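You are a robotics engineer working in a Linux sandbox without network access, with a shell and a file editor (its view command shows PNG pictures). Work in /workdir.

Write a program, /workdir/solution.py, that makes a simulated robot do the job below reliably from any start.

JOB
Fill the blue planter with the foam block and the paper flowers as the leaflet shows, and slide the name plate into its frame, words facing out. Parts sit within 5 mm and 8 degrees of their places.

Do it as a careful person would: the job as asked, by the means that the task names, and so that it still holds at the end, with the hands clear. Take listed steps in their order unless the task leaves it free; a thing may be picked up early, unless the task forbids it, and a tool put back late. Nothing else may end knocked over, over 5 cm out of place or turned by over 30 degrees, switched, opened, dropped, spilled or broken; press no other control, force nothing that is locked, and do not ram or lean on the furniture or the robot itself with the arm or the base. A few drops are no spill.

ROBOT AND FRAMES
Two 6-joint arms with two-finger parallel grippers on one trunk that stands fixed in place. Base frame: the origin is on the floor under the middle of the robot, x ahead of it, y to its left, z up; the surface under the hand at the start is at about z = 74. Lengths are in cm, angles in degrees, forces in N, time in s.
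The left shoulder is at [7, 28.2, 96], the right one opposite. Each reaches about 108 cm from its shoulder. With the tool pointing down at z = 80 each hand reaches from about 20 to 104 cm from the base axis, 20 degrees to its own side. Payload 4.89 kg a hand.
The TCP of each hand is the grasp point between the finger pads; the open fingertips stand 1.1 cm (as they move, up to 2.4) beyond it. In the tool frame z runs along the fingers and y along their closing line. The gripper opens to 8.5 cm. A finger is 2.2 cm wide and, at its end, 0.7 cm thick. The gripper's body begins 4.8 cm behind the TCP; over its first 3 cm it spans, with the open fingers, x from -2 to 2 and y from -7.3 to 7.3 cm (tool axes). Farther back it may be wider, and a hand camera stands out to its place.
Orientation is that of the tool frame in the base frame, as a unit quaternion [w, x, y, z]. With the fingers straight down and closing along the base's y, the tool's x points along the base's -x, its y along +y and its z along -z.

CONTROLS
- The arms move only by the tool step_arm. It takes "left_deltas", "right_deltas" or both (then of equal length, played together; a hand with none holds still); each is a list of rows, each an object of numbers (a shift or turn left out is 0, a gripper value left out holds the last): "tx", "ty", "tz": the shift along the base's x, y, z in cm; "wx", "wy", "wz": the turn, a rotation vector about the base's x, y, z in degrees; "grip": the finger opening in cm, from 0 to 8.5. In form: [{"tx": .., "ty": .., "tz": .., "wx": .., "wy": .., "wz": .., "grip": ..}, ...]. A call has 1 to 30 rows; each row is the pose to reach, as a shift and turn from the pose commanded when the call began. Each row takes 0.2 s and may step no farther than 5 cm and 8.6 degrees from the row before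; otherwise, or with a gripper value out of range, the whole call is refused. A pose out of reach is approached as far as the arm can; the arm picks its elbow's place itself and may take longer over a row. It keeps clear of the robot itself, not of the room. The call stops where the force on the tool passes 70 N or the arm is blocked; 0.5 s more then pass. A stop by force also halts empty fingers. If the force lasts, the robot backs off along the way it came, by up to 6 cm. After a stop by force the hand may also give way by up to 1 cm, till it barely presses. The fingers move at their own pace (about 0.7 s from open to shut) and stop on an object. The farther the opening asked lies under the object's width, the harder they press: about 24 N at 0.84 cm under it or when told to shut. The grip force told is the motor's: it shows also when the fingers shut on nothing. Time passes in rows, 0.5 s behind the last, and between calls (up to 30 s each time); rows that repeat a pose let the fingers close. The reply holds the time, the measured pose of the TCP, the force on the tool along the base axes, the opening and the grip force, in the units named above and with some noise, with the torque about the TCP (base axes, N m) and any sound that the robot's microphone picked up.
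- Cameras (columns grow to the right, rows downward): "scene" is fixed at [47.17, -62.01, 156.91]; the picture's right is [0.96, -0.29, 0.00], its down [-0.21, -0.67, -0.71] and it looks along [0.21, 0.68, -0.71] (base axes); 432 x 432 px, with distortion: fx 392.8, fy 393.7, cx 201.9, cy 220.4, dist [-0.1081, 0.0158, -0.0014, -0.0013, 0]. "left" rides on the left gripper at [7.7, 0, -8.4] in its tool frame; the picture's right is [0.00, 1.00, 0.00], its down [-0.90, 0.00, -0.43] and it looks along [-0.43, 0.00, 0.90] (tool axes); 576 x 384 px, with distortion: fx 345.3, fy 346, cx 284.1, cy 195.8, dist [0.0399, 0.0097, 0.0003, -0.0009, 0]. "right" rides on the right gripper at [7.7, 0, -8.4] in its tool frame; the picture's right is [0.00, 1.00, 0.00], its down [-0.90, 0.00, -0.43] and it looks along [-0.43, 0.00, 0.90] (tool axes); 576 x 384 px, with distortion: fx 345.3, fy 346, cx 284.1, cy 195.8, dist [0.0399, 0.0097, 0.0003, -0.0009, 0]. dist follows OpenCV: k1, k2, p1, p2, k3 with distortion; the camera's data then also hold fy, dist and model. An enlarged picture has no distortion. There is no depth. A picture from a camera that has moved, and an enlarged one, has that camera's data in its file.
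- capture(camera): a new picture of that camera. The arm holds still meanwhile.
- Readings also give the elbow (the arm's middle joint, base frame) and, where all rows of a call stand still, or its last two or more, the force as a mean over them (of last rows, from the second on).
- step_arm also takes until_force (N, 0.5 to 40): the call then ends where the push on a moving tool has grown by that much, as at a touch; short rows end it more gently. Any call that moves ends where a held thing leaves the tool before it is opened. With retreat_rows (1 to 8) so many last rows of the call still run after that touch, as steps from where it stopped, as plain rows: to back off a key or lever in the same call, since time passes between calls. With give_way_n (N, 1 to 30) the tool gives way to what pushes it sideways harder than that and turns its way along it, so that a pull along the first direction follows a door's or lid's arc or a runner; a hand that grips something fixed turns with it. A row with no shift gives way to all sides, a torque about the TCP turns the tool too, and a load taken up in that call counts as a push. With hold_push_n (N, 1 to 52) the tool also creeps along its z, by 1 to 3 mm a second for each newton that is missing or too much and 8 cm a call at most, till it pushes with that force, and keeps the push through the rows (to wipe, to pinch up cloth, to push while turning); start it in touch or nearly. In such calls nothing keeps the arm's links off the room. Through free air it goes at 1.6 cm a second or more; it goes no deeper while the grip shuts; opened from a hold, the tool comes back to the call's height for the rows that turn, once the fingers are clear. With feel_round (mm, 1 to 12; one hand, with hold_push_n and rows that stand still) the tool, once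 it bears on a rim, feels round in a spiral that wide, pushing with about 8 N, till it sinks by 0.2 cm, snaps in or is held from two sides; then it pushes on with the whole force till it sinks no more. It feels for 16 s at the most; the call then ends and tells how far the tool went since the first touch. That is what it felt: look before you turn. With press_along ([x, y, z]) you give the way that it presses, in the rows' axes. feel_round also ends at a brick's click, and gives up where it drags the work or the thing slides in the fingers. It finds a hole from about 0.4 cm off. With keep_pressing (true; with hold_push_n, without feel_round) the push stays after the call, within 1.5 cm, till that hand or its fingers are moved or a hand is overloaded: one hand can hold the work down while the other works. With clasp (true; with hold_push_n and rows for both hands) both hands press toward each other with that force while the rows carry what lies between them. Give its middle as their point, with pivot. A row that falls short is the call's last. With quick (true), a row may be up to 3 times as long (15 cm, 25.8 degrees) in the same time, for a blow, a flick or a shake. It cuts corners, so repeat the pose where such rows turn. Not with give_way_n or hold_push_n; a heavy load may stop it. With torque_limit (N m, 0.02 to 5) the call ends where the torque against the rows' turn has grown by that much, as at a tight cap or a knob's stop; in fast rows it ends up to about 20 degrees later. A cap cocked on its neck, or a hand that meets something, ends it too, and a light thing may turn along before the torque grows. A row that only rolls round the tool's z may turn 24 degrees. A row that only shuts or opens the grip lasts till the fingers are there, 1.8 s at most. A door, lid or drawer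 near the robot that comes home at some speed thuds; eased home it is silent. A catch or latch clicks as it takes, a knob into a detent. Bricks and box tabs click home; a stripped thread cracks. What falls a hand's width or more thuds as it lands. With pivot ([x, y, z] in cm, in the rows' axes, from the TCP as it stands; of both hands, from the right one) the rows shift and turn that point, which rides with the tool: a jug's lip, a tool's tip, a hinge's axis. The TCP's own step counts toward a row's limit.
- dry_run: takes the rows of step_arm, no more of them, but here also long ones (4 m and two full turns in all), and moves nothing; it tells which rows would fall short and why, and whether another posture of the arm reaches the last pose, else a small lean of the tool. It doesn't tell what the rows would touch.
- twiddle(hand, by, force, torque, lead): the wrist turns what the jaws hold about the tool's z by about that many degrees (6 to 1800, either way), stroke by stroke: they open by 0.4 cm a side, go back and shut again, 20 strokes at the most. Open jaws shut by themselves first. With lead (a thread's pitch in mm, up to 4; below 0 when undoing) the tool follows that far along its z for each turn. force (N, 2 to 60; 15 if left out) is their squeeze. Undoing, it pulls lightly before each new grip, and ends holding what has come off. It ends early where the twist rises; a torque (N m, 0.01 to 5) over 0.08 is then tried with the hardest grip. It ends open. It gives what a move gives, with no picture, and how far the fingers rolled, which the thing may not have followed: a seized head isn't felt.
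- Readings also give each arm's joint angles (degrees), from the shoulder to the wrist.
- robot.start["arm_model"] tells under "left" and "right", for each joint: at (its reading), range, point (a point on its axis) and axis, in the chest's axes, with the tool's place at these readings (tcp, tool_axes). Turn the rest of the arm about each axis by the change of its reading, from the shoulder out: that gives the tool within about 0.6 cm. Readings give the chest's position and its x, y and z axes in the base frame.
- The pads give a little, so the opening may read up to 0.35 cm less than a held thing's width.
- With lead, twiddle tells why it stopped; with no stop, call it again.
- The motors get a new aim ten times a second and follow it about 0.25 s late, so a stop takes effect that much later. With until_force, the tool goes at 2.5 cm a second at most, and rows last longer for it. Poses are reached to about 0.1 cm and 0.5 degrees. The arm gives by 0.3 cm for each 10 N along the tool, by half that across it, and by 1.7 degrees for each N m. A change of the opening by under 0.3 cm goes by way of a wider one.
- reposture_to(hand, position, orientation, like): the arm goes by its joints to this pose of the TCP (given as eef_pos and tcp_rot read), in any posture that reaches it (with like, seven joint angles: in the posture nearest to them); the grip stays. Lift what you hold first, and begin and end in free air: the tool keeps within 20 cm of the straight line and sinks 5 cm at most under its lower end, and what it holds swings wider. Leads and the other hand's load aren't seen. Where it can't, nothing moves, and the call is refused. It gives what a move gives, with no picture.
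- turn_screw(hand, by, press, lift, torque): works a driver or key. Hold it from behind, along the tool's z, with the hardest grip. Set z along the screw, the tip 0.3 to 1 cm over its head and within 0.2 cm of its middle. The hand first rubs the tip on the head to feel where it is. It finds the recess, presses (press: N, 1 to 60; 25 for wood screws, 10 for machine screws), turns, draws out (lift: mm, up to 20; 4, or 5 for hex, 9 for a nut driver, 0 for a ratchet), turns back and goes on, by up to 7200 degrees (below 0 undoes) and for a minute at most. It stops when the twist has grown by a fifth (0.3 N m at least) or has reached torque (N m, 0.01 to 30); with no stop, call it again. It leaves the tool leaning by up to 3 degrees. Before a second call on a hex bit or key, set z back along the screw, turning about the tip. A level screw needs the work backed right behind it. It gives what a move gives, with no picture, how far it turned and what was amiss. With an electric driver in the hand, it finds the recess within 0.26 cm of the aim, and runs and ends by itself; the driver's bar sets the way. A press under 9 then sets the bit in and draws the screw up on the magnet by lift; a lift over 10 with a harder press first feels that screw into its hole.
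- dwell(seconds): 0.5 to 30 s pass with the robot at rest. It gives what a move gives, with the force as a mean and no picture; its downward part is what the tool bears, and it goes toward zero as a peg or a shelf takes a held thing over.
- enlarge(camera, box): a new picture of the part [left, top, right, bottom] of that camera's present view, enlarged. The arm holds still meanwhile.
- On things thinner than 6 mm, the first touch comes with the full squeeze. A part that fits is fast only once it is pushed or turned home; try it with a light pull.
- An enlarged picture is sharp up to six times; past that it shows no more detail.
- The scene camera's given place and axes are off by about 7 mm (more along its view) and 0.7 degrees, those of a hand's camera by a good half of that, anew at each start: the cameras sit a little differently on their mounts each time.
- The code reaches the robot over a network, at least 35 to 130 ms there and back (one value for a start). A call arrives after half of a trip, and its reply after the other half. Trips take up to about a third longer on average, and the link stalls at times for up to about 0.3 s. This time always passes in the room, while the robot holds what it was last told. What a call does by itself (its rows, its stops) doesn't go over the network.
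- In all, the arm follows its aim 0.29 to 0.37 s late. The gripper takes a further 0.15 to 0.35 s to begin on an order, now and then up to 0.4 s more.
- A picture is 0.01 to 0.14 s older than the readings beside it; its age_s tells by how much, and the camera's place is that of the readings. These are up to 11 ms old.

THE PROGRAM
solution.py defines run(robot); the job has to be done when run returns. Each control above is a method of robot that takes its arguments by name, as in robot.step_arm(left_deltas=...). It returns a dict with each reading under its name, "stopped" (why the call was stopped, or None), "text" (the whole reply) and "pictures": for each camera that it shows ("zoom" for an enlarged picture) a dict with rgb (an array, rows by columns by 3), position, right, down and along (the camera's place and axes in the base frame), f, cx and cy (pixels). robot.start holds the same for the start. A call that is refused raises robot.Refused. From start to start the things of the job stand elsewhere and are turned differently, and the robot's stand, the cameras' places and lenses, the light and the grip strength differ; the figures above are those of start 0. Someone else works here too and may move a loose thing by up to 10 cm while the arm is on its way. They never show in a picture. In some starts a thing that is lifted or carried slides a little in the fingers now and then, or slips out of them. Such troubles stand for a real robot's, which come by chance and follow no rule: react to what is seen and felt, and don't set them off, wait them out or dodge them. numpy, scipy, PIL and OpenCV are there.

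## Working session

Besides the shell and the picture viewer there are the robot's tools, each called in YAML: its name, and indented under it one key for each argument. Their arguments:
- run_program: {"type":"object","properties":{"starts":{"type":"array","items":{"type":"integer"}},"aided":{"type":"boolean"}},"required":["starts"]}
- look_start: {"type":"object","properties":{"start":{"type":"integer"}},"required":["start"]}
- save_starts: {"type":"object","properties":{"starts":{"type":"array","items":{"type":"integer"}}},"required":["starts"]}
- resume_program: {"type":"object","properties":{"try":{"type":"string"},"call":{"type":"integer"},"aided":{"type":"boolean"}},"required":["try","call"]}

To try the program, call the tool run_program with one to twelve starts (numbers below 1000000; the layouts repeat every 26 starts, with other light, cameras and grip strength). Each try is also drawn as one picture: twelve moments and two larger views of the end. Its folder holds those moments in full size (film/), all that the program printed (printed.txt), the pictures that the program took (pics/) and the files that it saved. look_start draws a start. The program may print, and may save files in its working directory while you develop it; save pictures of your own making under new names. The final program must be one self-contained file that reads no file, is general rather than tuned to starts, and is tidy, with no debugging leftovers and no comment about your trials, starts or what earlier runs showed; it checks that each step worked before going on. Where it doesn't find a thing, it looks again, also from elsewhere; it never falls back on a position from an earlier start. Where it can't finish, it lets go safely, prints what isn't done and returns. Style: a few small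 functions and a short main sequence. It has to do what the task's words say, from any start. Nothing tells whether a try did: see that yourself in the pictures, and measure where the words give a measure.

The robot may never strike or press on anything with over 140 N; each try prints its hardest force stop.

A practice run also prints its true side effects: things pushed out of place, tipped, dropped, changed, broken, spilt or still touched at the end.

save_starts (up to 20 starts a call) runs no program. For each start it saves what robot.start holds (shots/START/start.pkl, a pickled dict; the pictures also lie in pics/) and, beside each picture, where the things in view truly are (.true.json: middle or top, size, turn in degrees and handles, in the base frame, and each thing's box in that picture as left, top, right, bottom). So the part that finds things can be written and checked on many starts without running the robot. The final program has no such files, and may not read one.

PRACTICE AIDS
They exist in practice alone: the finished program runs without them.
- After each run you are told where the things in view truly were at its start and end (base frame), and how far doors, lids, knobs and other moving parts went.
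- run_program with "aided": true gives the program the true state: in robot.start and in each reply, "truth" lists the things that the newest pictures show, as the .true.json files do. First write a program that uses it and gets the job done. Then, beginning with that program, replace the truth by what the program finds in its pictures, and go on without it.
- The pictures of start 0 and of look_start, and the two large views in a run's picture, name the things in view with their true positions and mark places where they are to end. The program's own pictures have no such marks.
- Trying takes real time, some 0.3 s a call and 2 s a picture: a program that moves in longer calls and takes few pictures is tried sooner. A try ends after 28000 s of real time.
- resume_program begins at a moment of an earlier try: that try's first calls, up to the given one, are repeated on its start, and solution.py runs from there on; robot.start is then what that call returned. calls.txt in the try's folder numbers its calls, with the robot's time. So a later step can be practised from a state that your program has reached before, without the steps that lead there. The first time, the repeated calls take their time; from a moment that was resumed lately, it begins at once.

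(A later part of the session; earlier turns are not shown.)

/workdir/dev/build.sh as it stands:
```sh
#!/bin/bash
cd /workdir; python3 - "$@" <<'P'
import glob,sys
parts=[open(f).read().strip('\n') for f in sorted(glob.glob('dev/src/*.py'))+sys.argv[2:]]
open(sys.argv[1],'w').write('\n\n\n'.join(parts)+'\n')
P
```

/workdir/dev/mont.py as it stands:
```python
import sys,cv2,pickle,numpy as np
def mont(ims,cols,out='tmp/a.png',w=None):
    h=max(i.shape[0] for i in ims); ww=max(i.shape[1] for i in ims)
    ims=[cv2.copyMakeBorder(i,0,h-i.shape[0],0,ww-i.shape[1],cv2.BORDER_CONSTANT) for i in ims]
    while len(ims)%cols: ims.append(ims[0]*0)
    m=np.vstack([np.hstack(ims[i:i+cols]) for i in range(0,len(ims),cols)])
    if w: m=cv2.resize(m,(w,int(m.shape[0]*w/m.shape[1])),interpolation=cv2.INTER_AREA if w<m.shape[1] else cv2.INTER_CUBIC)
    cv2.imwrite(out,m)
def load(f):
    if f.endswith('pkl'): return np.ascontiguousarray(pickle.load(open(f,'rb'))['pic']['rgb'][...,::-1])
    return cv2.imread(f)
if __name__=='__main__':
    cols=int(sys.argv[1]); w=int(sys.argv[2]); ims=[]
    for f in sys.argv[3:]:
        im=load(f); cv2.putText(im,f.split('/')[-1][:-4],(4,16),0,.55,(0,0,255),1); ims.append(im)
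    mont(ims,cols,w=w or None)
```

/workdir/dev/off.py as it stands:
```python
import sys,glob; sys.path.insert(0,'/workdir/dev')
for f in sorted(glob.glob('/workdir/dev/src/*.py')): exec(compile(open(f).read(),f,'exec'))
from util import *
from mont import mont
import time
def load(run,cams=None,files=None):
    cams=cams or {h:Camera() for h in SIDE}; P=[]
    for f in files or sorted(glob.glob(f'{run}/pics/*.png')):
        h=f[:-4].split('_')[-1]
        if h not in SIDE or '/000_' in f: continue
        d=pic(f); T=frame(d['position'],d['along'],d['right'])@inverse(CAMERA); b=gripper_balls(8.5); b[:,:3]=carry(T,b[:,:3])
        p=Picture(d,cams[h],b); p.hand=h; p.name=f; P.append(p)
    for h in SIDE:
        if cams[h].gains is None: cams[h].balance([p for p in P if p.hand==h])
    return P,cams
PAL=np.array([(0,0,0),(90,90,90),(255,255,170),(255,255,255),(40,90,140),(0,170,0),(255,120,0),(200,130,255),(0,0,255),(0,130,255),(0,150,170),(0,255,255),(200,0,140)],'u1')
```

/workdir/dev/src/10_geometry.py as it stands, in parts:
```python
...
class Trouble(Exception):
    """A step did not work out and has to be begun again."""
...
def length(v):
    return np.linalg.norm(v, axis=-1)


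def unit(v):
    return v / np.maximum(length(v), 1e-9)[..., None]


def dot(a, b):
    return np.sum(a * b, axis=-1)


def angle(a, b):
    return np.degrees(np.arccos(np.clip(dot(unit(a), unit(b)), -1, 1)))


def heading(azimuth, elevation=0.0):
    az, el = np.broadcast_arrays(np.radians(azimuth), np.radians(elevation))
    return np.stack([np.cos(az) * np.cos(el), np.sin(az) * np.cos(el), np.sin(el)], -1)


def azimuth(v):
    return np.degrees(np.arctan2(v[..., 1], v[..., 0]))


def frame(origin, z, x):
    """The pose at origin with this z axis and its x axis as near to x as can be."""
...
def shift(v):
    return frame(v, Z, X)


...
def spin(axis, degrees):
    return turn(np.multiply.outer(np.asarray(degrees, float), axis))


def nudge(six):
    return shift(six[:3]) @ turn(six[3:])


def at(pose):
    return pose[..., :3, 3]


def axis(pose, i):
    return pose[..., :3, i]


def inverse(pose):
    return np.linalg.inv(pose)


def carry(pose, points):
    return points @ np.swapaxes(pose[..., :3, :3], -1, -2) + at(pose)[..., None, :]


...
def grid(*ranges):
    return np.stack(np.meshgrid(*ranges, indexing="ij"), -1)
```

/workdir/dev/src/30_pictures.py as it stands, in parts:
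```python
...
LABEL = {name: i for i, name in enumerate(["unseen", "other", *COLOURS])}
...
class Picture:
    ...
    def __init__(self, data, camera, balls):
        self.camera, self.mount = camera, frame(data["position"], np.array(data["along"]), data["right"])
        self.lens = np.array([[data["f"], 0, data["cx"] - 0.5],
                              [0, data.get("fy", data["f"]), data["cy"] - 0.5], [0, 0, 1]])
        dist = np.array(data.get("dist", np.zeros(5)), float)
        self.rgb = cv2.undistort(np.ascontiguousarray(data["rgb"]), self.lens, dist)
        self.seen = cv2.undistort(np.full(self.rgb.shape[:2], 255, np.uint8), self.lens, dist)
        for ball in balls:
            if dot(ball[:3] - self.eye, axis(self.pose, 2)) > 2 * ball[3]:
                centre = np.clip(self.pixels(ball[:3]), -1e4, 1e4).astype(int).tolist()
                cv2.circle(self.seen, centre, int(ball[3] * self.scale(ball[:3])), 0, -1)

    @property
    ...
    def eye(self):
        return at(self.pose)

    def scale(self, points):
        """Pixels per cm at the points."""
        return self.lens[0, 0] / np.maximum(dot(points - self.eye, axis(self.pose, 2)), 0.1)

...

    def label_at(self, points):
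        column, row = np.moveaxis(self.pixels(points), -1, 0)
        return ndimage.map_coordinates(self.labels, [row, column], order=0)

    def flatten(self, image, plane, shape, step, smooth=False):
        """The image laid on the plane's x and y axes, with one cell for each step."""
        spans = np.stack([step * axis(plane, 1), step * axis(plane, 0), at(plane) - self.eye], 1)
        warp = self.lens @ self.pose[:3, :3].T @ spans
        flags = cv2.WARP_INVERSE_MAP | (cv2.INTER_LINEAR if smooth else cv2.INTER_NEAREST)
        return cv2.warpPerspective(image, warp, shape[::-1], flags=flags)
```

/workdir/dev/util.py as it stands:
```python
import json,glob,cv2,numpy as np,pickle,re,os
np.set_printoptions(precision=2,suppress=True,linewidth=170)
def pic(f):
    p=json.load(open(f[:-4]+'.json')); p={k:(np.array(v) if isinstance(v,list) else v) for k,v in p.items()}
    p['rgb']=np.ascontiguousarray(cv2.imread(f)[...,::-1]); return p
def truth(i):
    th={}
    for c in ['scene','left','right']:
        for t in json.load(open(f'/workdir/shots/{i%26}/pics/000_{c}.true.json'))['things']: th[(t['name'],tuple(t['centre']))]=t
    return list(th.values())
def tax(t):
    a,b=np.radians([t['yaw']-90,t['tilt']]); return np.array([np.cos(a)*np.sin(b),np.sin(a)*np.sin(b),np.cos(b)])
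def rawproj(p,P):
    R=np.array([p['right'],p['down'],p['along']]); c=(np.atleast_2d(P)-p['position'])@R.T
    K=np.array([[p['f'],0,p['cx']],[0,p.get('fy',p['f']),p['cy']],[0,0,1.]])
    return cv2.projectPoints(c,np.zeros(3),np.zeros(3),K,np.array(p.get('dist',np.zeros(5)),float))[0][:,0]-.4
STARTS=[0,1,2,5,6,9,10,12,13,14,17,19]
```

View /workdir/tmp/a.png

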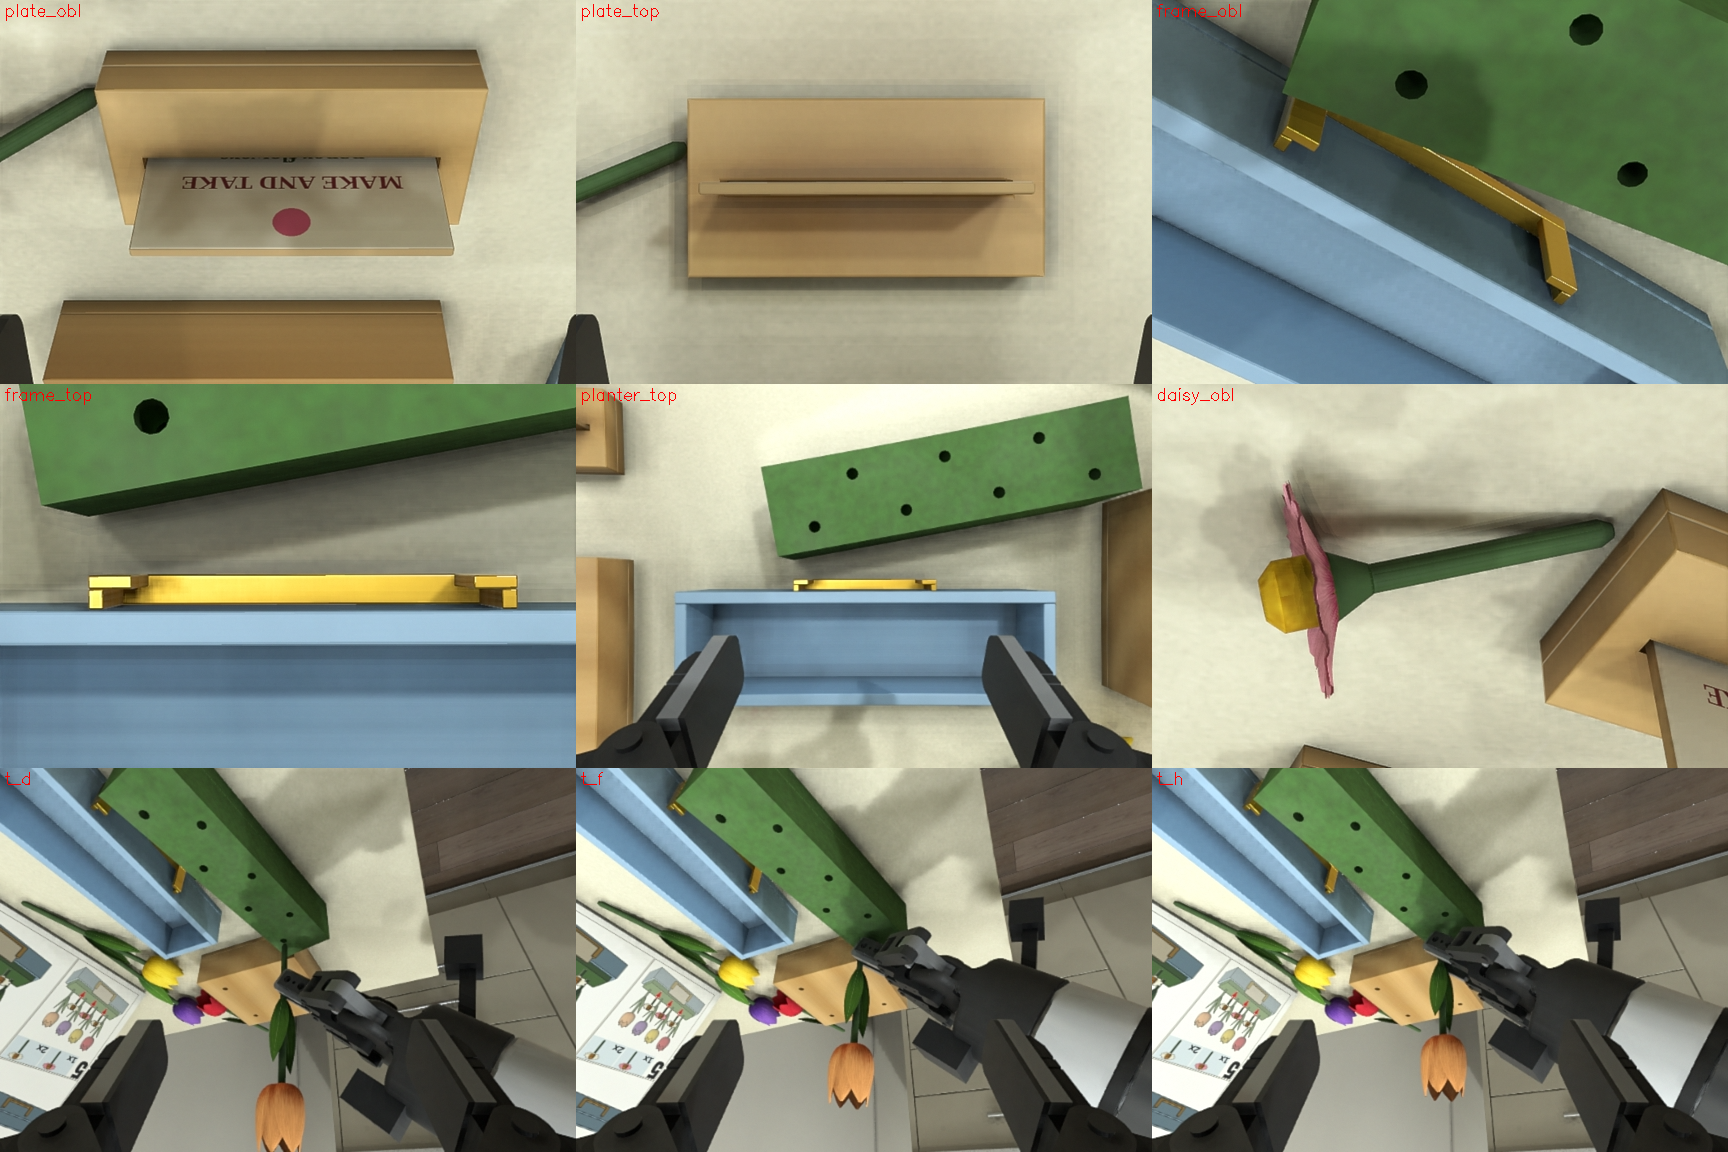

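```bash
cd /workdir && python3 - <<'E'
import re
f='dev/src/30_pictures.py'; s=open(f).read()
s=s.replace('''            if dot(ball[:3] - self.eye, axis(self.pose, 2)) > 2 * ball[3]:
                centre = np.clip(self.pixels(ball[:3]), -1e4, 1e4).astype(int).tolist()
                cv2.circle(self.seen, centre, int(ball[3] * self.scale(ball[:3])), 0, -1)
''','''            if dot(ball[:3] - self.eye, axis(self.pose, 2)) > 2 * ball[3]:
                centre = np.clip(self.pixels(ball[:3]), -1e4, 1e4).astype(int).tolist()
                cv2.circle(self.seen, centre, int((ball[3] + 0.5) * self.scale(ball[:3])), 0, -1)
''')
s=s.replace('''    def label_at(self, points):
        column, row = np.moveaxis(self.pixels(points), -1, 0)
        return ndimage.map_coordinates(self.labels, [row, column], order=0)
''','''    def label_at(self, points):
        column, row = np.moveaxis(self.pixels(points), -1, 0)
        return ndimage.map_coordinates(self.labels, [row, column], order=0)

    def colour_at(self, points):
        pixels = self.pixels(points).astype(np.float32)
        return cv2.remap(self.colours, pixels, None, cv2.INTER_LINEAR, borderMode=cv2.BORDER_REPLICATE)
''')
s=s[:s.index('    def flatten(')]+'''    def labels_on(self, plane, shape, step):
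        """The labels laid on a grid along the plane's x and y axes."""
        spans = np.stack([step * axis(plane, 1), step * axis(plane, 0), at(plane) - self.eye], 1)
        warp = self.lens @ self.pose[:3, :3].T @ spans
        return cv2.warpPerspective(self.labels, warp, shape[::-1],
                                   flags=cv2.WARP_INVERSE_MAP | cv2.INTER_NEAREST)
'''
open(f,'w').write(s)
E
cat > dev/src/25_parts.py <<'E'
# ---------------------------------------------------------------- the parts

PLANTER, WALL = np.array([22.6, 6.8, 4.6]), 0.7
FOAM = np.array([21.0, 5.2, 5.2])
PLATE, PLATE_BLOCK = np.array([8.0, 0.3, 4.4]), np.array([10.0, 5.0, 1.8])
HOLE_RADIUS, HOLE_DEPTH, STEM_RADIUS = 0.33, 3.2, 0.29
LEAFLET_HEIGHT, LEAFLET_SLOPE, BLOCK_HEIGHT = 27.0, 2.0, 4.5


@dataclass(frozen=True)
class Species:
    name: str
    bare_stem: float        # length from the tip to the first leaf or to the calyx
    green: float            # length from the tip to the head
    head: tuple             # place along the stem and radius of the round part of the head
    girth: tuple            # places along the stem, and the radii there


TULIP = Species("tulip", 6.2, 13.4, (15.3, 1.78),
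                ((0, 6.2, 8, 12.3, 12.6, 13.4, 14.6, 18.1), (0.29, 0.29, 1.2, 1.7, 0.3, 0.3, 1.8, 1.8)))
DAISY = Species("daisy", 5.0, 5.6, (6.5, 0.68),
                ((0, 5.0, 5.7, 5.8, 6.4, 6.5, 7.2), (0.29, 0.29, 0.7, 2.1, 2.1, 0.7, 0.6)))

# The leaflet's plan: each flower and its hole, in the frame of the foam block.
PLAN = [(TULIP, "red", (-8.1, 1.3, 0)), (TULIP, "yellow", (-2.7, 1.3, 0)),
        (TULIP, "purple", (2.7, 1.3, 0)), (TULIP, "orange", (8.1, 1.3, 0)),
        (DAISY, "white", (-5.4, -1.3, 0)), (DAISY, "pink", (0, -1.3, 0)),
        (DAISY, "white", (5.4, -1.3, 0))]
HOLES = np.array([hole for _, _, hole in PLAN])


@dataclass(eq=False)
class Flower:
    species: Species
    colour: str
    pose: np.ndarray

    def __str__(self):
        return f"{self.colour} {self.species.name}"

    @property
    def head_colour(self):
        return self.colour if self.species is TULIP else "gold"

    def point(self, along):
        return at(self.pose) + np.multiply.outer(along, axis(self.pose, 2))

    def skin(self):
        places, radii = self.species.girth
        along = np.arange(0, places[-1], 0.3)
        rings = np.interp(along, places, radii)[:, None, None] * heading(np.arange(0, 360, 20))
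        return carry(self.pose, (rings + along[:, None, None] * Z).reshape(-1, 3))


def box_skin(pose, size):
    ticks = [np.linspace(-0.5, 0.5, int(side / 0.4) + 2) for side in size]
    points = grid(*ticks).reshape(-1, 3)
    return carry(pose, (points[abs(points).max(1) == 0.5] - Z / 2) * size)


def box_distance(pose, size, points):
    """How far the points lie outside the box."""
    return length(np.maximum(abs(carry(inverse(pose), points) + Z * size[2] / 2) - size / 2, 0))
E
cat > dev/src/40_measuring.py <<'E'
# ---------------------------------------------------------------- measuring
#
# A "marks" function takes a picture, a thing's pose and a reach, and looks for the thing's
# features that far round where they should be. Each feature gives a point in the thing's
# frame, and a point and the normal of a plane in the room that it was seen to lie on.

UPRIGHT, ANY_WAY = np.array([1, 1, 1, 0, 0, 1]), np.array([1, 1, 1, 1, 1, 0])
ON_TABLE, WHOLLY_FREE = np.array([1, 1, 0, 0, 0, 1]), np.ones(6)


def fit(pose, marks, pictures, free, reaches=(1.0, 0.6, 0.35, 0.2, 0.12)):
    """The pose that suits the marks best, and the marks that agree with it."""
    for reach in reaches:
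        points, seen, normals = map(np.concatenate, zip(*(marks(p, pose, reach) for p in pictures)))

        def misses(step):
            off = dot(carry(pose @ nudge(step * free), points) - seen, normals)
            return np.r_[off, step * [0.02, 0.02, 0.02, 0.002, 0.002, 0.002]]

        best = least_squares(misses, np.zeros(6), loss="cauchy", f_scale=reach / 4, max_nfev=20)
        pose = pose @ nudge(best.x * free)
    return pose, points[abs(best.fun[:-6]) < 0.07]


def edge_marks(picture, pose, points, tangents, colour, reach):
    """Marks for an outline that runs anticlockwise round an area of this colour."""
    there = carry(pose, points)
    outward = unit(np.cross(tangents @ pose[:3, :3].T, picture.eye - there))
    pixel = 1 / picture.scale(there.mean(0))
    step, lag = max(pixel / 2, 0.01), 3
    count = int(reach / step) + 1
    offsets = step * np.arange(-count - 2 * lag, count + 2 * lag + 1)
    line = there[:, None] + offsets[:, None] * outward[:, None]
    colours, labels = picture.colour_at(line), picture.label_at(line)
    contrast = length(colours[:, 2 * lag:] - colours[:, :-2 * lag])[:, lag:-lag]
    inside, outside = labels[:, :-4 * lag], labels[:, 4 * lag:]
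    contrast = contrast * (outside != LABEL["unseen"])
    rows = np.arange(len(points))
    choice = (contrast * (inside == LABEL[colour]) * np.where(outside == inside, 0.4, 1)).argmax(1)
    near = abs(np.arange(contrast.shape[1]) - choice[:, None]) <= lag
    weight = near * np.maximum(contrast - 0.6 * contrast[rows, choice][:, None], 0)
    offset = weight @ offsets[2 * lag:-2 * lag] / np.maximum(weight.sum(1), 1e-6)
    good = ((contrast[rows, choice] > 12) & (inside[rows, choice] == LABEL[colour])
            & (choice > 0) & (choice < 2 * count))
    return points[good], (there + offset[:, None] * outward)[good], outward[good]


def spot_marks(picture, points, seen):
    """Marks for single points, each seen on the ray through a point in the room."""
    points, seen = np.reshape(points, (-1, 3)), np.reshape(seen, (-1, 3))
    ray = frame(seen, seen - picture.eye, axis(picture.pose, 0))
    return np.vstack([points] * 2), np.vstack([seen] * 2), np.vstack([axis(ray, 0), axis(ray, 1)])


def rim_marks(picture, pose, reach):
    points, tangents = [], []
    for inset, (out, way) in product((0, WALL), ((X, Y), (Y, -X), (-X, -Y), (-Y, X))):
        half = abs(way @ PLANTER) / 2 - WALL - 0.3
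        along = np.linspace(-half, half, 9 + int(half))[:, None]
        points.append(out * (PLANTER / 2 - inset) + along * way)
        tangents.append(np.tile(-way if inset else way, (len(along), 1)))
    return edge_marks(picture, pose, np.vstack(points), np.vstack(tangents), "blue", reach)


def hole_marks(picture, pose, reach):
    step, half = 0.04, reach + 0.6
    ticks = np.arange(-half, half, step)
    patch = grid(ticks, ticks, [0.0])[:, :, 0]
    points, seen = [], []
    for hole in HOLES:
        there = carry(pose, hole + patch)
        shade, labels = picture.colour_at(there)[..., 1], picture.label_at(there)
        if np.mean(labels == LABEL["green"]) < 0.3:
            continue
        shade = shade / np.median(shade[labels == LABEL["green"]])
        blobs, count = ndimage.label(shade < 0.62)
        for index in range(1, count + 1):
            dark = patch[blobs == index]
            size = np.sqrt(len(dark) / np.pi) * step
            round_it = ndimage.binary_dilation(blobs == index, iterations=3)
            if (0.75 < size / HOLE_RADIUS < 1.25 and length(dark - dark.mean(0)).max() < 1.25 * size
                    and abs(dark).max() < half - 2 * step and labels[round_it].all()):
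                weight = round_it * np.clip((0.8 - shade) / 0.35, 0, 1)
                points.append(hole)
                seen.append(np.tensordot(weight, there, 2) / weight.sum())
    return spot_marks(picture, points, seen)


def flower_marks(flower):
    species = flower.species
    stem = [(s, STEM_RADIUS, side) for s in np.arange(0.6, species.bare_stem - 0.2, 0.3)
            for side in (90, -90)]
    stem += [(0.2, 0.2, side) for side in (165, 180, 195)]
    sides = range(75, 160, 10) if species is TULIP else range(0, 70, 12)
    head = [(*species.head, sign * side) for side in sides for sign in (1, -1)]

    def marks(picture, pose, reach):
        found = []
        for outline, colour in ((stem, "green"), (head, flower.head_colour)):
            along, radius, side = np.array(outline).T
            centres = np.outer(along, Z)
            view = frame(centres, carry(inverse(pose), picture.eye[None]) - centres, Z) @ spin(Z, side)
            points = centres + radius[:, None] * axis(view, 0)
            found.append(edge_marks(picture, pose, points, axis(view, 1), colour, reach))
        return tuple(map(np.concatenate, zip(*found)))

    return marks


def calibrate(cameras, pictures, foam):
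    """Seats the cameras so that all their pictures agree on the foam's holes; gives its pose."""
    for reach in (1.3, 0.7, 0.3):
        sightings = []
        for picture in pictures:
            points, seen, _ = hole_marks(picture, foam, reach)
            sightings.append((picture, points, unit(carry(inverse(picture.pose), seen))))

        def misses(values):
            seats = {id(c): nudge(v) for c, v in zip(cameras, values[6:].reshape(-1, 6))}
            pose = foam @ nudge(values[:6] * UPRIGHT)
            off = [np.cross(carry(inverse(p.mount @ seats[id(p.camera)]) @ pose, points), rays).ravel()
                   for p, points, rays in sightings]
            return np.concatenate([*off, 0.01 * values])

        best = least_squares(misses, np.zeros(6 + 6 * len(cameras)), loss="soft_l1", f_scale=0.03)
        foam = foam @ nudge(best.x[:6] * UPRIGHT)
        for camera, values in zip(cameras, best.x[6:].reshape(-1, 6)):
            camera.seat = nudge(values)
    counts = [sum(len(points) for p, points, _ in sightings if p.camera is c) for c in cameras]
    return foam, counts, np.sqrt(np.mean(best.fun ** 2))
E
cat > dev/src/50_finding.py <<'E'
# ---------------------------------------------------------------- finding things

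class Votes:
    """For each small cell of the room over the table, how many pictures show each colour there."""

    STEP, SHAPE = 0.5, (170, 260, 44)

    def __init__(self, pictures, table):
        self.origin = np.array([30.0, -72.0, table])
        self.counts = np.zeros((len(LABEL), *self.SHAPE), np.uint8)
        for layer in range(self.SHAPE[2]):
            plane = shift(self.origin + layer * self.STEP * Z)
            labels = np.array([p.labels_on(plane, self.SHAPE[:2], self.STEP) for p in pictures])
            for label in LABEL.values():
                self.counts[label, :, :, layer] = np.sum(labels == label, 0)
        self.seen = len(pictures) - self.counts[LABEL["unseen"]]

    def count(self, *colours):
        return sum(self.counts[LABEL[colour]] for colour in colours)

    def share(self, *colours):
        return self.count(*colours) / (self.seen + np.float32(0.7))

    def place(self, cells):
        return self.origin + self.STEP * np.asarray(cells)

    def read(self, volume, points):
        cells = np.moveaxis((points - self.origin) / self.STEP, -1, 0)
        return ndimage.map_coordinates(volume, cells, order=1)

    def cells_near(self, centre, reach):
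        middle = np.round((centre - self.origin) / self.STEP).astype(int)
        cells = int(reach / self.STEP)
        window = tuple(slice(min(max(m - cells, 0), n), min(max(m + cells + 1, 0), n))
                       for m, n in zip(middle, self.SHAPE))
        return window, self.place(np.moveaxis(np.mgrid[window], 0, -1))


def find_box(votes, colour, size, height, wall=np.inf):
    """The pose, up to a half turn, and the score of the best box with its top at that height."""
    layer = votes.share(colour)[:, :, round(height / votes.STEP)]
    ticks = np.arange(-28, 29) * votes.STEP
    best = (-1, None)
    for yaw in range(0, 180, 3):
        out = (abs(grid(ticks, ticks, [0])[:, :, 0] @ spin(Z, yaw)[:3, :3]) - size / 2)[..., :2].max(-1)
        inside, around = (out < 0) & (out > -wall), (out > 0.2) & (out < 1.5)
        scores = cv2.filter2D(layer, -1, inside / inside.sum() - around / around.sum())
        cell = np.unravel_index(scores.argmax(), scores.shape)
        if scores[cell] > best[0]:
            best = (scores[cell], frame(votes.place([*cell, height / votes.STEP]), Z, heading(yaw)))
    return best[1], best[0]


def either_way(pose, score):
    return max((pose, pose @ spin(Z, 180)), key=score)


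def find_foam(votes, pictures, height):
    pose, score = find_box(votes, "green", FOAM, height)
    if score < 0.35:
        raise Trouble("the foam block is not to be seen")
    return either_way(pose, lambda way: sum(len(hole_marks(p, way, 1.0)[0]) for p in pictures))


def find_planter(votes, pictures):
    pose, score = find_box(votes, "blue", PLANTER, PLANTER[2], wall=WALL + 0.1)
    if score < 0.25:
        raise Trouble("the planter is not to be seen")
    pose = fit(pose @ shift(Z * (votes.origin[2] + PLANTER[2] - at(pose)[2])), rim_marks, pictures, ON_TABLE)[0]
    brass = grid([-4.1, -3.8, 3.8, 4.1], [-3.7, -4.0], np.arange(-4, -0.4, 0.4)).reshape(-1, 3)
    return either_way(pose, lambda way: sum(
        np.isin(p.label_at(carry(way, brass)), [LABEL["gold"], LABEL["yellow"]]).sum() for p in pictures))


def find_leaflets(votes):
    """The heights of the leaflets, which lean away from the robot."""
    sheet = (votes.count("table")[:, :, 0] == 0) & (votes.share("paper")[:, :, 0] > 0.4)
    sheet = ndimage.binary_opening(sheet, iterations=2)
    blobs, count = ndimage.label(ndimage.binary_dilation(sheet, iterations=3))
    heights = np.zeros(sheet.shape)
    for index in range(1, count + 1):
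        cells = np.argwhere(sheet & (blobs == index))
        if len(cells) * votes.STEP ** 2 > 100:
            hull = cv2.convexHull(cells[:, ::-1].astype(np.int32))
            base = cv2.fillConvexPoly(np.zeros(sheet.shape, np.uint8), hull, 1)
            ramp = base * np.cumsum(base, 0) * votes.STEP * LEAFLET_SLOPE
            heights = np.maximum(heights, np.minimum(ramp, LEAFLET_HEIGHT))
    return heights


def find_flowers(votes, pictures, species, colour, leaflets, foam):
    """Flowers whose heads have this colour, with their scores, the best first."""
    along, radius = species.head
    blur = 0.55 * radius / votes.STEP
    heads = votes.share(*(("gold", "yellow") if colour == "yellow" else (colour,)))
    heads = ndimage.gaussian_filter(heads, blur) - 0.8 * ndimage.gaussian_filter(heads, 2.2 * blur)
    heads[leaflets > 1] = 0
    heads[:, :, :2] = 0
    stems = votes.share("green")
    window, cells = votes.cells_near(at(foam), 13)
    stems[window] *= box_distance(foam, FOAM, cells) > 0.3
    stems = ndimage.gaussian_filter(stems, 0.6) - ndimage.gaussian_filter(stems, 2.5)
    peaks = np.argwhere((heads == ndimage.maximum_filter(heads, 7)) & (heads > 0.08))
    ways = heading(*np.moveaxis(grid(np.arange(0, 360, 3), np.arange(-90, 91, 3)).reshape(-1, 2), -1, 0))
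    back = along - np.arange(0.5, species.green, 0.6)
    found = []
    for peak in sorted(peaks, key=lambda cell: -heads[tuple(cell)])[:12]:
        head = votes.place(peak)
        support = votes.read(stems, head - back[:, None, None] * ways).mean(0)
        way = ways[support.argmax()]
        flower = Flower(species, colour, frame(head - along * way, way, Z + 0.01 * X))
        found.append((heads[tuple(peak)], support.max(), flower))
    return sorted(found, key=lambda f: -f[0] * f[1])
E
cat > tmp/t.py <<'E'
exec(open('/workdir/dev/off.py').read())
def terr(T,name,pose,dy=0):
    t=[t for t in T if name in t['name']][0]; c=np.array(t['centre'])+Z*t['size'][2]/2+dy*heading(t['yaw']+90)
    return np.r_[at(pose)-c,(azimuth(axis(pose,0))-t['yaw']+180)%360-180]
for s in (map(int,sys.argv[1:]) if sys.argv[1:] else STARTS):
    t0=time.time(); P,c=load(f'runs/008_start{s}'); T=truth(s)
    v=Votes(P,74.); t1=time.time()
    foam=find_foam(v,P,5.2); foam,cn,rms=calibrate(list(c.values()),P,foam); t2=time.time()
    v=Votes(P,at(foam)[2]-5.2)
    pl=find_planter(v,P); bl,sc=find_box(v,'wood',PLATE_BLOCK,1.8)
    print(s,'foam',terr(T,'foam',foam),cn,round(rms,3),'pl',terr(T,'planter',pl,.35),'blk',terr(T,'slotted',bl),round(sc,2),np.diff([t0,t1,t2,time.time()]))
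    L=find_leaflets(v)
    for sp,col in [(TULIP,k) for k in('red','yellow','purple','orange')]+[(DAISY,'gold')]:
        F=find_flowers(v,P,sp,col,L,foam); o=f'   {col:7}'
        for a,b,f in F[:(2 if sp is TULIP else 4)]:
            tt=[t for t in T if sp.name in t['name'] and (col in t['name'] or sp is DAISY)]; mid=9 if sp is TULIP else 3.65
            t=min(tt,key=lambda t:length(f.point(mid)-t['centre'])); e0=length(f.point(mid)-t['centre']),angle(axis(f.pose,2),tax(t))
            if e0[0]<4:
                f.pose,m=fit(f.pose,flower_marks(f),P,ANY_WAY)
                o+=f' | {a:.2f} {b:.2f} e {e0[0]:.1f} {e0[1]:.0f} > {length(f.point(mid)-t["centre"]):.2f} {angle(axis(f.pose,2),tax(t)):.1f} n{len(m)}'
            else: o+=f' | {a:.2f} {b:.2f} X {f.point(sp.head[0]).round()}'
        print(o)
E
python3 tmp/t.py 0 13 19 5
```

```text
0 foam [0.01 0.07 0.12 0.33] [80, 38] 0.008 pl [0.05 0.07 0.12 0.06] blk [   0.2     0.      0.12 -180.  ] 0.71 [1.23 1.09 0.76]
   red     | 0.53 0.28 e 0.7 8 > 0.25 6.6 n292 | 0.13 0.20 X [80. 30. 83.]
   yellow  | 0.51 0.27 e 0.6 4 > 0.15 0.8 n329 | 0.11 0.11 X [70.  7. 76.]
   purple  | 0.52 0.32 e 0.5 8 > 0.18 8.4 n305 | 0.13 0.21 X [84. 30. 87.]
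   orange  | 0.41 0.31 e 0.3 3 > 0.23 1.1 n371 | 0.09 0.11 X [60. 10. 92.]
   gold    | 0.43 0.21 e 0.1 2 > 0.13 1.0 n239 | 0.25 0.26 e 0.3 8 > 0.12 1.2 n222 | 0.24 0.13 X [82. 22. 76.] | 0.24 0.12 X [70.  7. 76.]
13 foam [ 0.   -0.03 -0.45 -0.5 ] [46, 52] 0.007 pl [ 0.03  0.02 -0.45  0.13] blk [  0.3    0.3   -0.45 179.  ] 0.71 [1.12 1.13 0.72]
   red     | 0.52 0.27 e 0.8 124 > 0.43 122.1 n358 | 0.11 0.15 X [62. -1. 89.]
   yellow  | 0.53 0.23 e 0.7 3 > 0.65 1.7 n352 | 0.14 0.15 X [75. -6. 85.]
   purple  | 0.51 0.29 e 0.5 10 > 0.60 8.4 n348 | 0.15 0.15 X [79. 14. 83.]
   orange  | 0.45 0.23 e 0.8 12 > 0.59 13.1 n320 | 0.09 0.10 X [79. 24. 95.]
   gold    | 0.45 0.23 e 0.5 2 > 0.48 1.3 n219 | 0.47 0.17 e 0.5 3 > 0.56 0.3 n167 | 0.30 0.24 e 0.4 2 > 0.57 0.6 n232 | 0.40 0.08 X [98.  6. 84.]
19 foam [ 0.06 -0.03  2.92  0.01] [46, 72] 0.009 pl [ 0.04 -0.07  2.92  0.03] blk [   0.      0.2     2.92 -180.  ] 0.64 [1.11 1.23 0.71]
   red     | 0.44 0.27 X [90. -9. 80.] | 0.10 0.15 e 3.9 116 > 4.02 143.4 n141
   yellow  | 0.50 0.34 e 2.9 0 > 3.09 0.2 n306 | 0.19 0.12 X [105. -20.  83.]
   purple  | 0.53 0.31 e 3.1 1 > 2.83 0.6 n447 | 0.14 0.14 X [58. 14. 88.]
   orange  | 0.35 0.27 e 2.4 4 > 2.98 1.1 n380 | 0.13 0.10 X [106. -26.  84.]
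   gold    | 0.39 0.28 X [ 71. -22.  79.] | 0.49 0.21 e 2.8 3 > 2.90 0.6 n173 | 0.45 0.20 e 2.9 4 > 2.82 2.0 n182 | 0.47 0.15 X [104. -20.  84.]
5 foam [-0.05  0.03  0.19  0.07] [52, 78] 0.007 pl [-0.08  0.01  0.19  0.3 ] blk [   0.1     0.3     0.19 -179.  ] 0.67 [1.11 1.14 0.7 ]
   red     | 0.52 0.27 e 0.5 168 > 0.20 164.1 n356 | 0.13 0.12 X [83. 10. 94.]
   yellow  | 0.53 0.28 e 0.6 1 > 0.15 0.6 n425 | 0.11 0.12 e 2.1 65 > 5.69 81.4 n114
   purple  | 0.51 0.24 e 0.6 0 > 0.11 0.4 n238 | 0.14 0.16 e 2.7 51 > 2.29 44.5 n76
   orange  | 0.52 0.28 e 0.5 2 > 0.24 0.3 n394 | 0.11 0.11 X [64.  4. 89.]
   gold    | 0.41 0.26 e 0.6 8 > 0.26 0.3 n184 | 0.28 0.31 e 0.2 1 > 0.16 1.0 n224 | 0.19 0.24 X [ 90. -14.  94.] | 0.21 0.15 X [ 96. -28.  87.]
```

```bash
cd /workdir && cat >> dev/src/50_finding.py <<'E'


def find_clutter(votes, leaflets):
    """The heights of all that is no part of the job: blocks, leaflets, other people's work."""
    level = votes.STEP * np.arange(votes.SHAPE[2])
    open_air = votes.count("table") > np.where(votes.seen > 7, 1, 0)
    wood = ~open_air & (votes.share("wood") > 0.45) & (level <= BLOCK_HEIGHT)
    wood = np.logical_and.accumulate(wood[:, :, 1:], 2)
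    rest = (votes.share("paper", "other") > 0.55) & (votes.seen > 2) & (level < 15)
    footed = ndimage.binary_opening(~open_air[:, :, 0])
    table = ndimage.binary_opening(votes.share("table")[:, :, 0] > 0.6, iterations=4)
    heights = np.maximum(wood.sum(2) * votes.STEP, (rest * level).max(2) * footed)
    return np.where(leaflets > 0, leaflets, heights), table
E
cat > tmp/t.py <<'E'
exec(open('/workdir/dev/off.py').read())
def top(P,z,step=.25):
    g=grid(np.arange(30,115,step),np.arange(-72,58,step),[z])[:,:,0]
    a=np.array([np.where(p.label_at(g)[...,None]>0,p.colour_at(g),np.nan) for p in P]); return np.nan_to_num(np.nanmedian(a,0)).clip(0,255).astype('u1')[...,::-1]
import warnings; warnings.simplefilter('ignore')
ims=[]
for s in map(int,sys.argv[1:]):
    P,c=load(f'runs/008_start{s}'); T=truth(s)
    v=Votes(P,74.)
    foam=find_foam(v,P,5.2); foam,cn,rms=calibrate(list(c.values()),P,foam)
    v=Votes(P,at(foam)[2]-5.2); L=find_leaflets(v); H,tb=find_clutter(v,L)
    a=top(P,v.origin[2]+1); b=cv2.applyColorMap((np.sqrt(H/27)*255).astype('u1'),cv2.COLORMAP_TURBO); b[tb&(H==0)]=255
    ims+=[a[::-1,::-1],cv2.resize(b,None,fx=2,fy=2,interpolation=0)[::-1,::-1]]
mont(ims,4)
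E
python3 tmp/t.py 0 13 19 5 1 12
```

```text
(no output)
```

View /workdir/tmp/a.png

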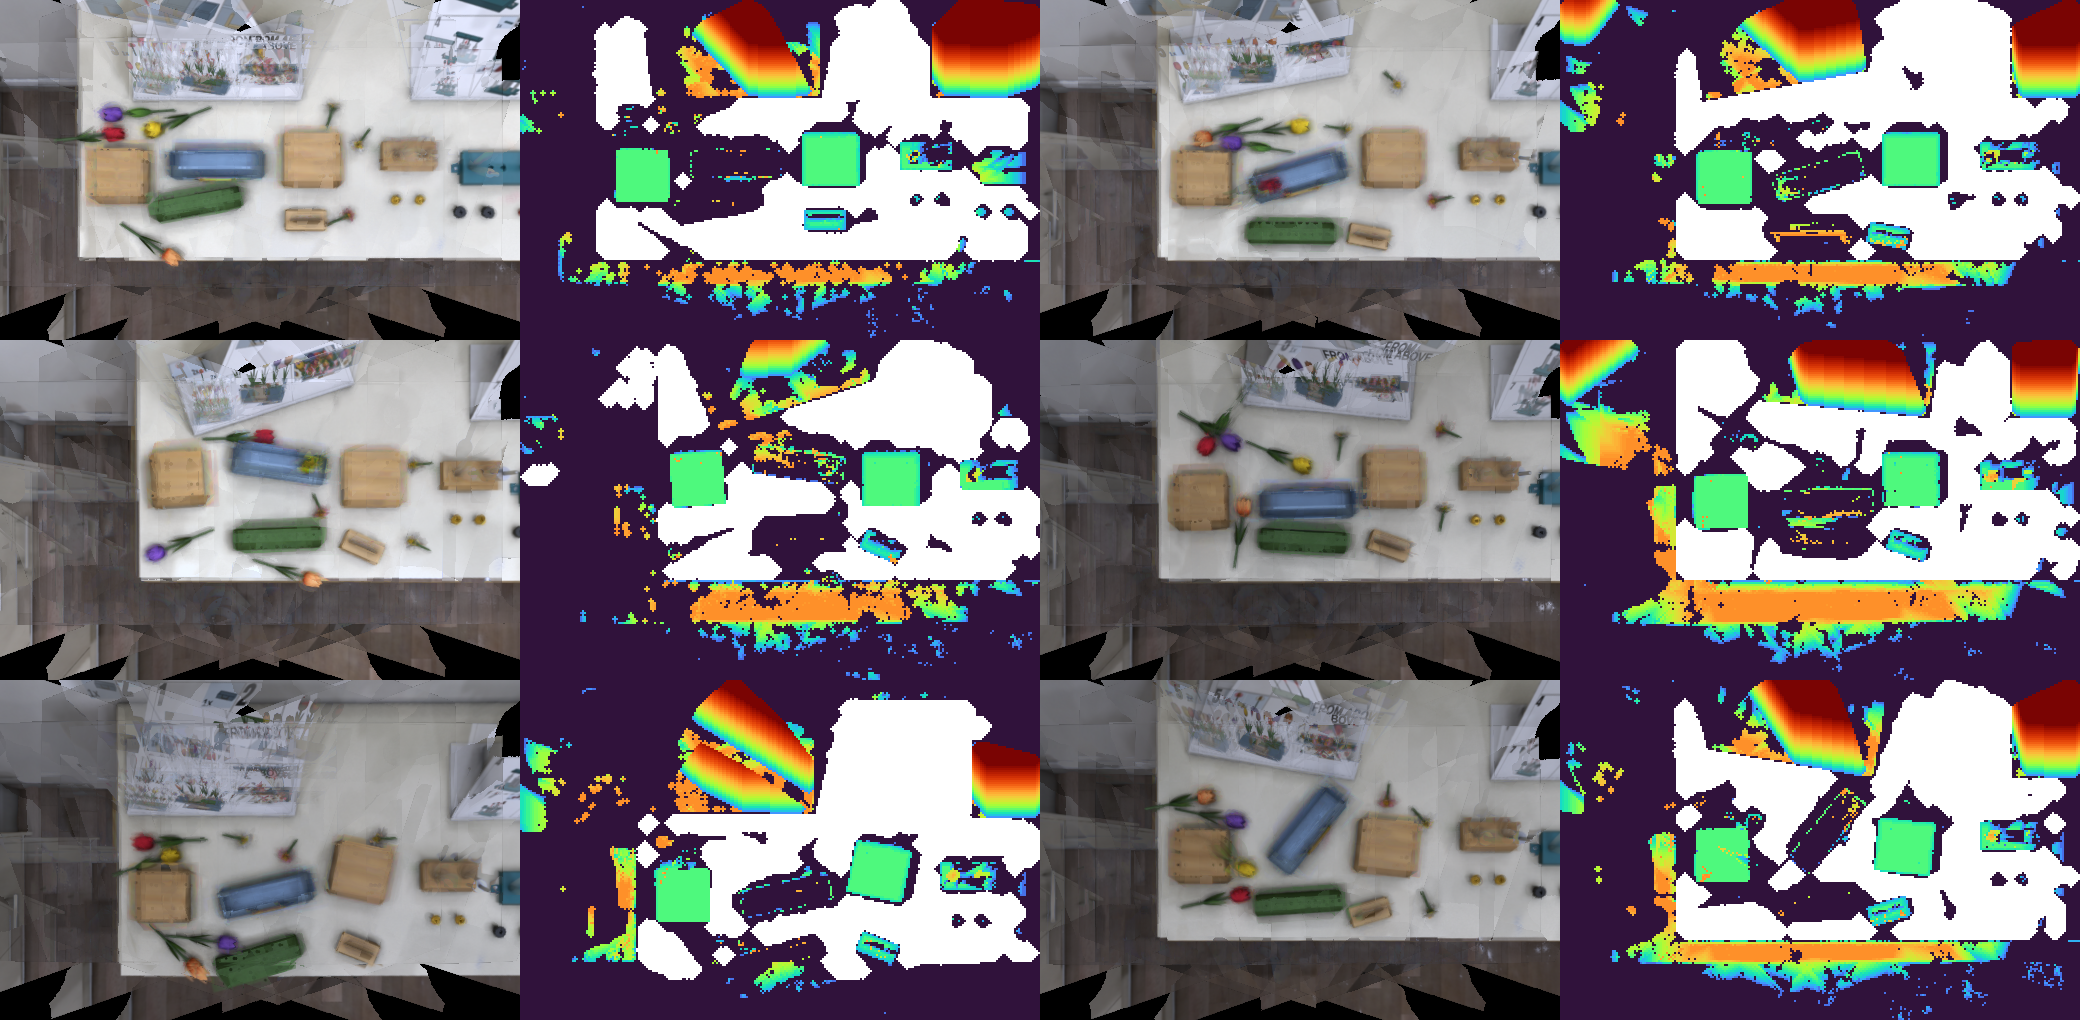

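```bash
cd /workdir
cat > tmp/t.py <<'E'
exec(open('/workdir/dev/off.py').read())
# visual hull of a lying tulip, cut across its axis
ims=[]
for s,col in ((0,'orange'),(0,'yellow'),(0,'purple'),(13,'orange'),(5,'yellow'),(1,'purple')):
    P,c=load(f'runs/008_start{s}'); v=Votes(P,74.)
    foam=find_foam(v,P,5.2); foam,cn,rms=calibrate(list(c.values()),P,foam); v=Votes(P,at(foam)[2]-5.2)
    f=find_flowers(v,P,TULIP,col,find_leaflets(v),foam)[0][2]; f.pose,_=fit(f.pose,flower_marks(f),P,ANY_WAY)
    for k in (6.5,7.5,8.5,9.5,10.5,11.5,12.3):
        g=carry(f.pose,grid(np.arange(2.5,-2.5,-.025),np.arange(-2.5,2.5,.025),[k])[:,:,0])
        l=np.array([p.label_at(g) for p in P]); sh=(l==LABEL['green']).sum(0)/((l>0).sum(0)+.1)
        im=cv2.applyColorMap((sh**2*255).astype('u1'),cv2.COLORMAP_TURBO); cv2.circle(im,(100,100),12,(255,255,255)); ims.append(im)
mont(ims,7,out='tmp/b.png')
E
python3 tmp/t.py; python3 dev/mont.py 3 1400 runs/004_start0/tulip_*.pkl; python3 -c "
import cv2,numpy as np
cv2.imwrite('tmp/a.png',np.vstack([cv2.imread('tmp/a.png'),cv2.imread('tmp/b.png')]))"
```

```text
(no output)
```

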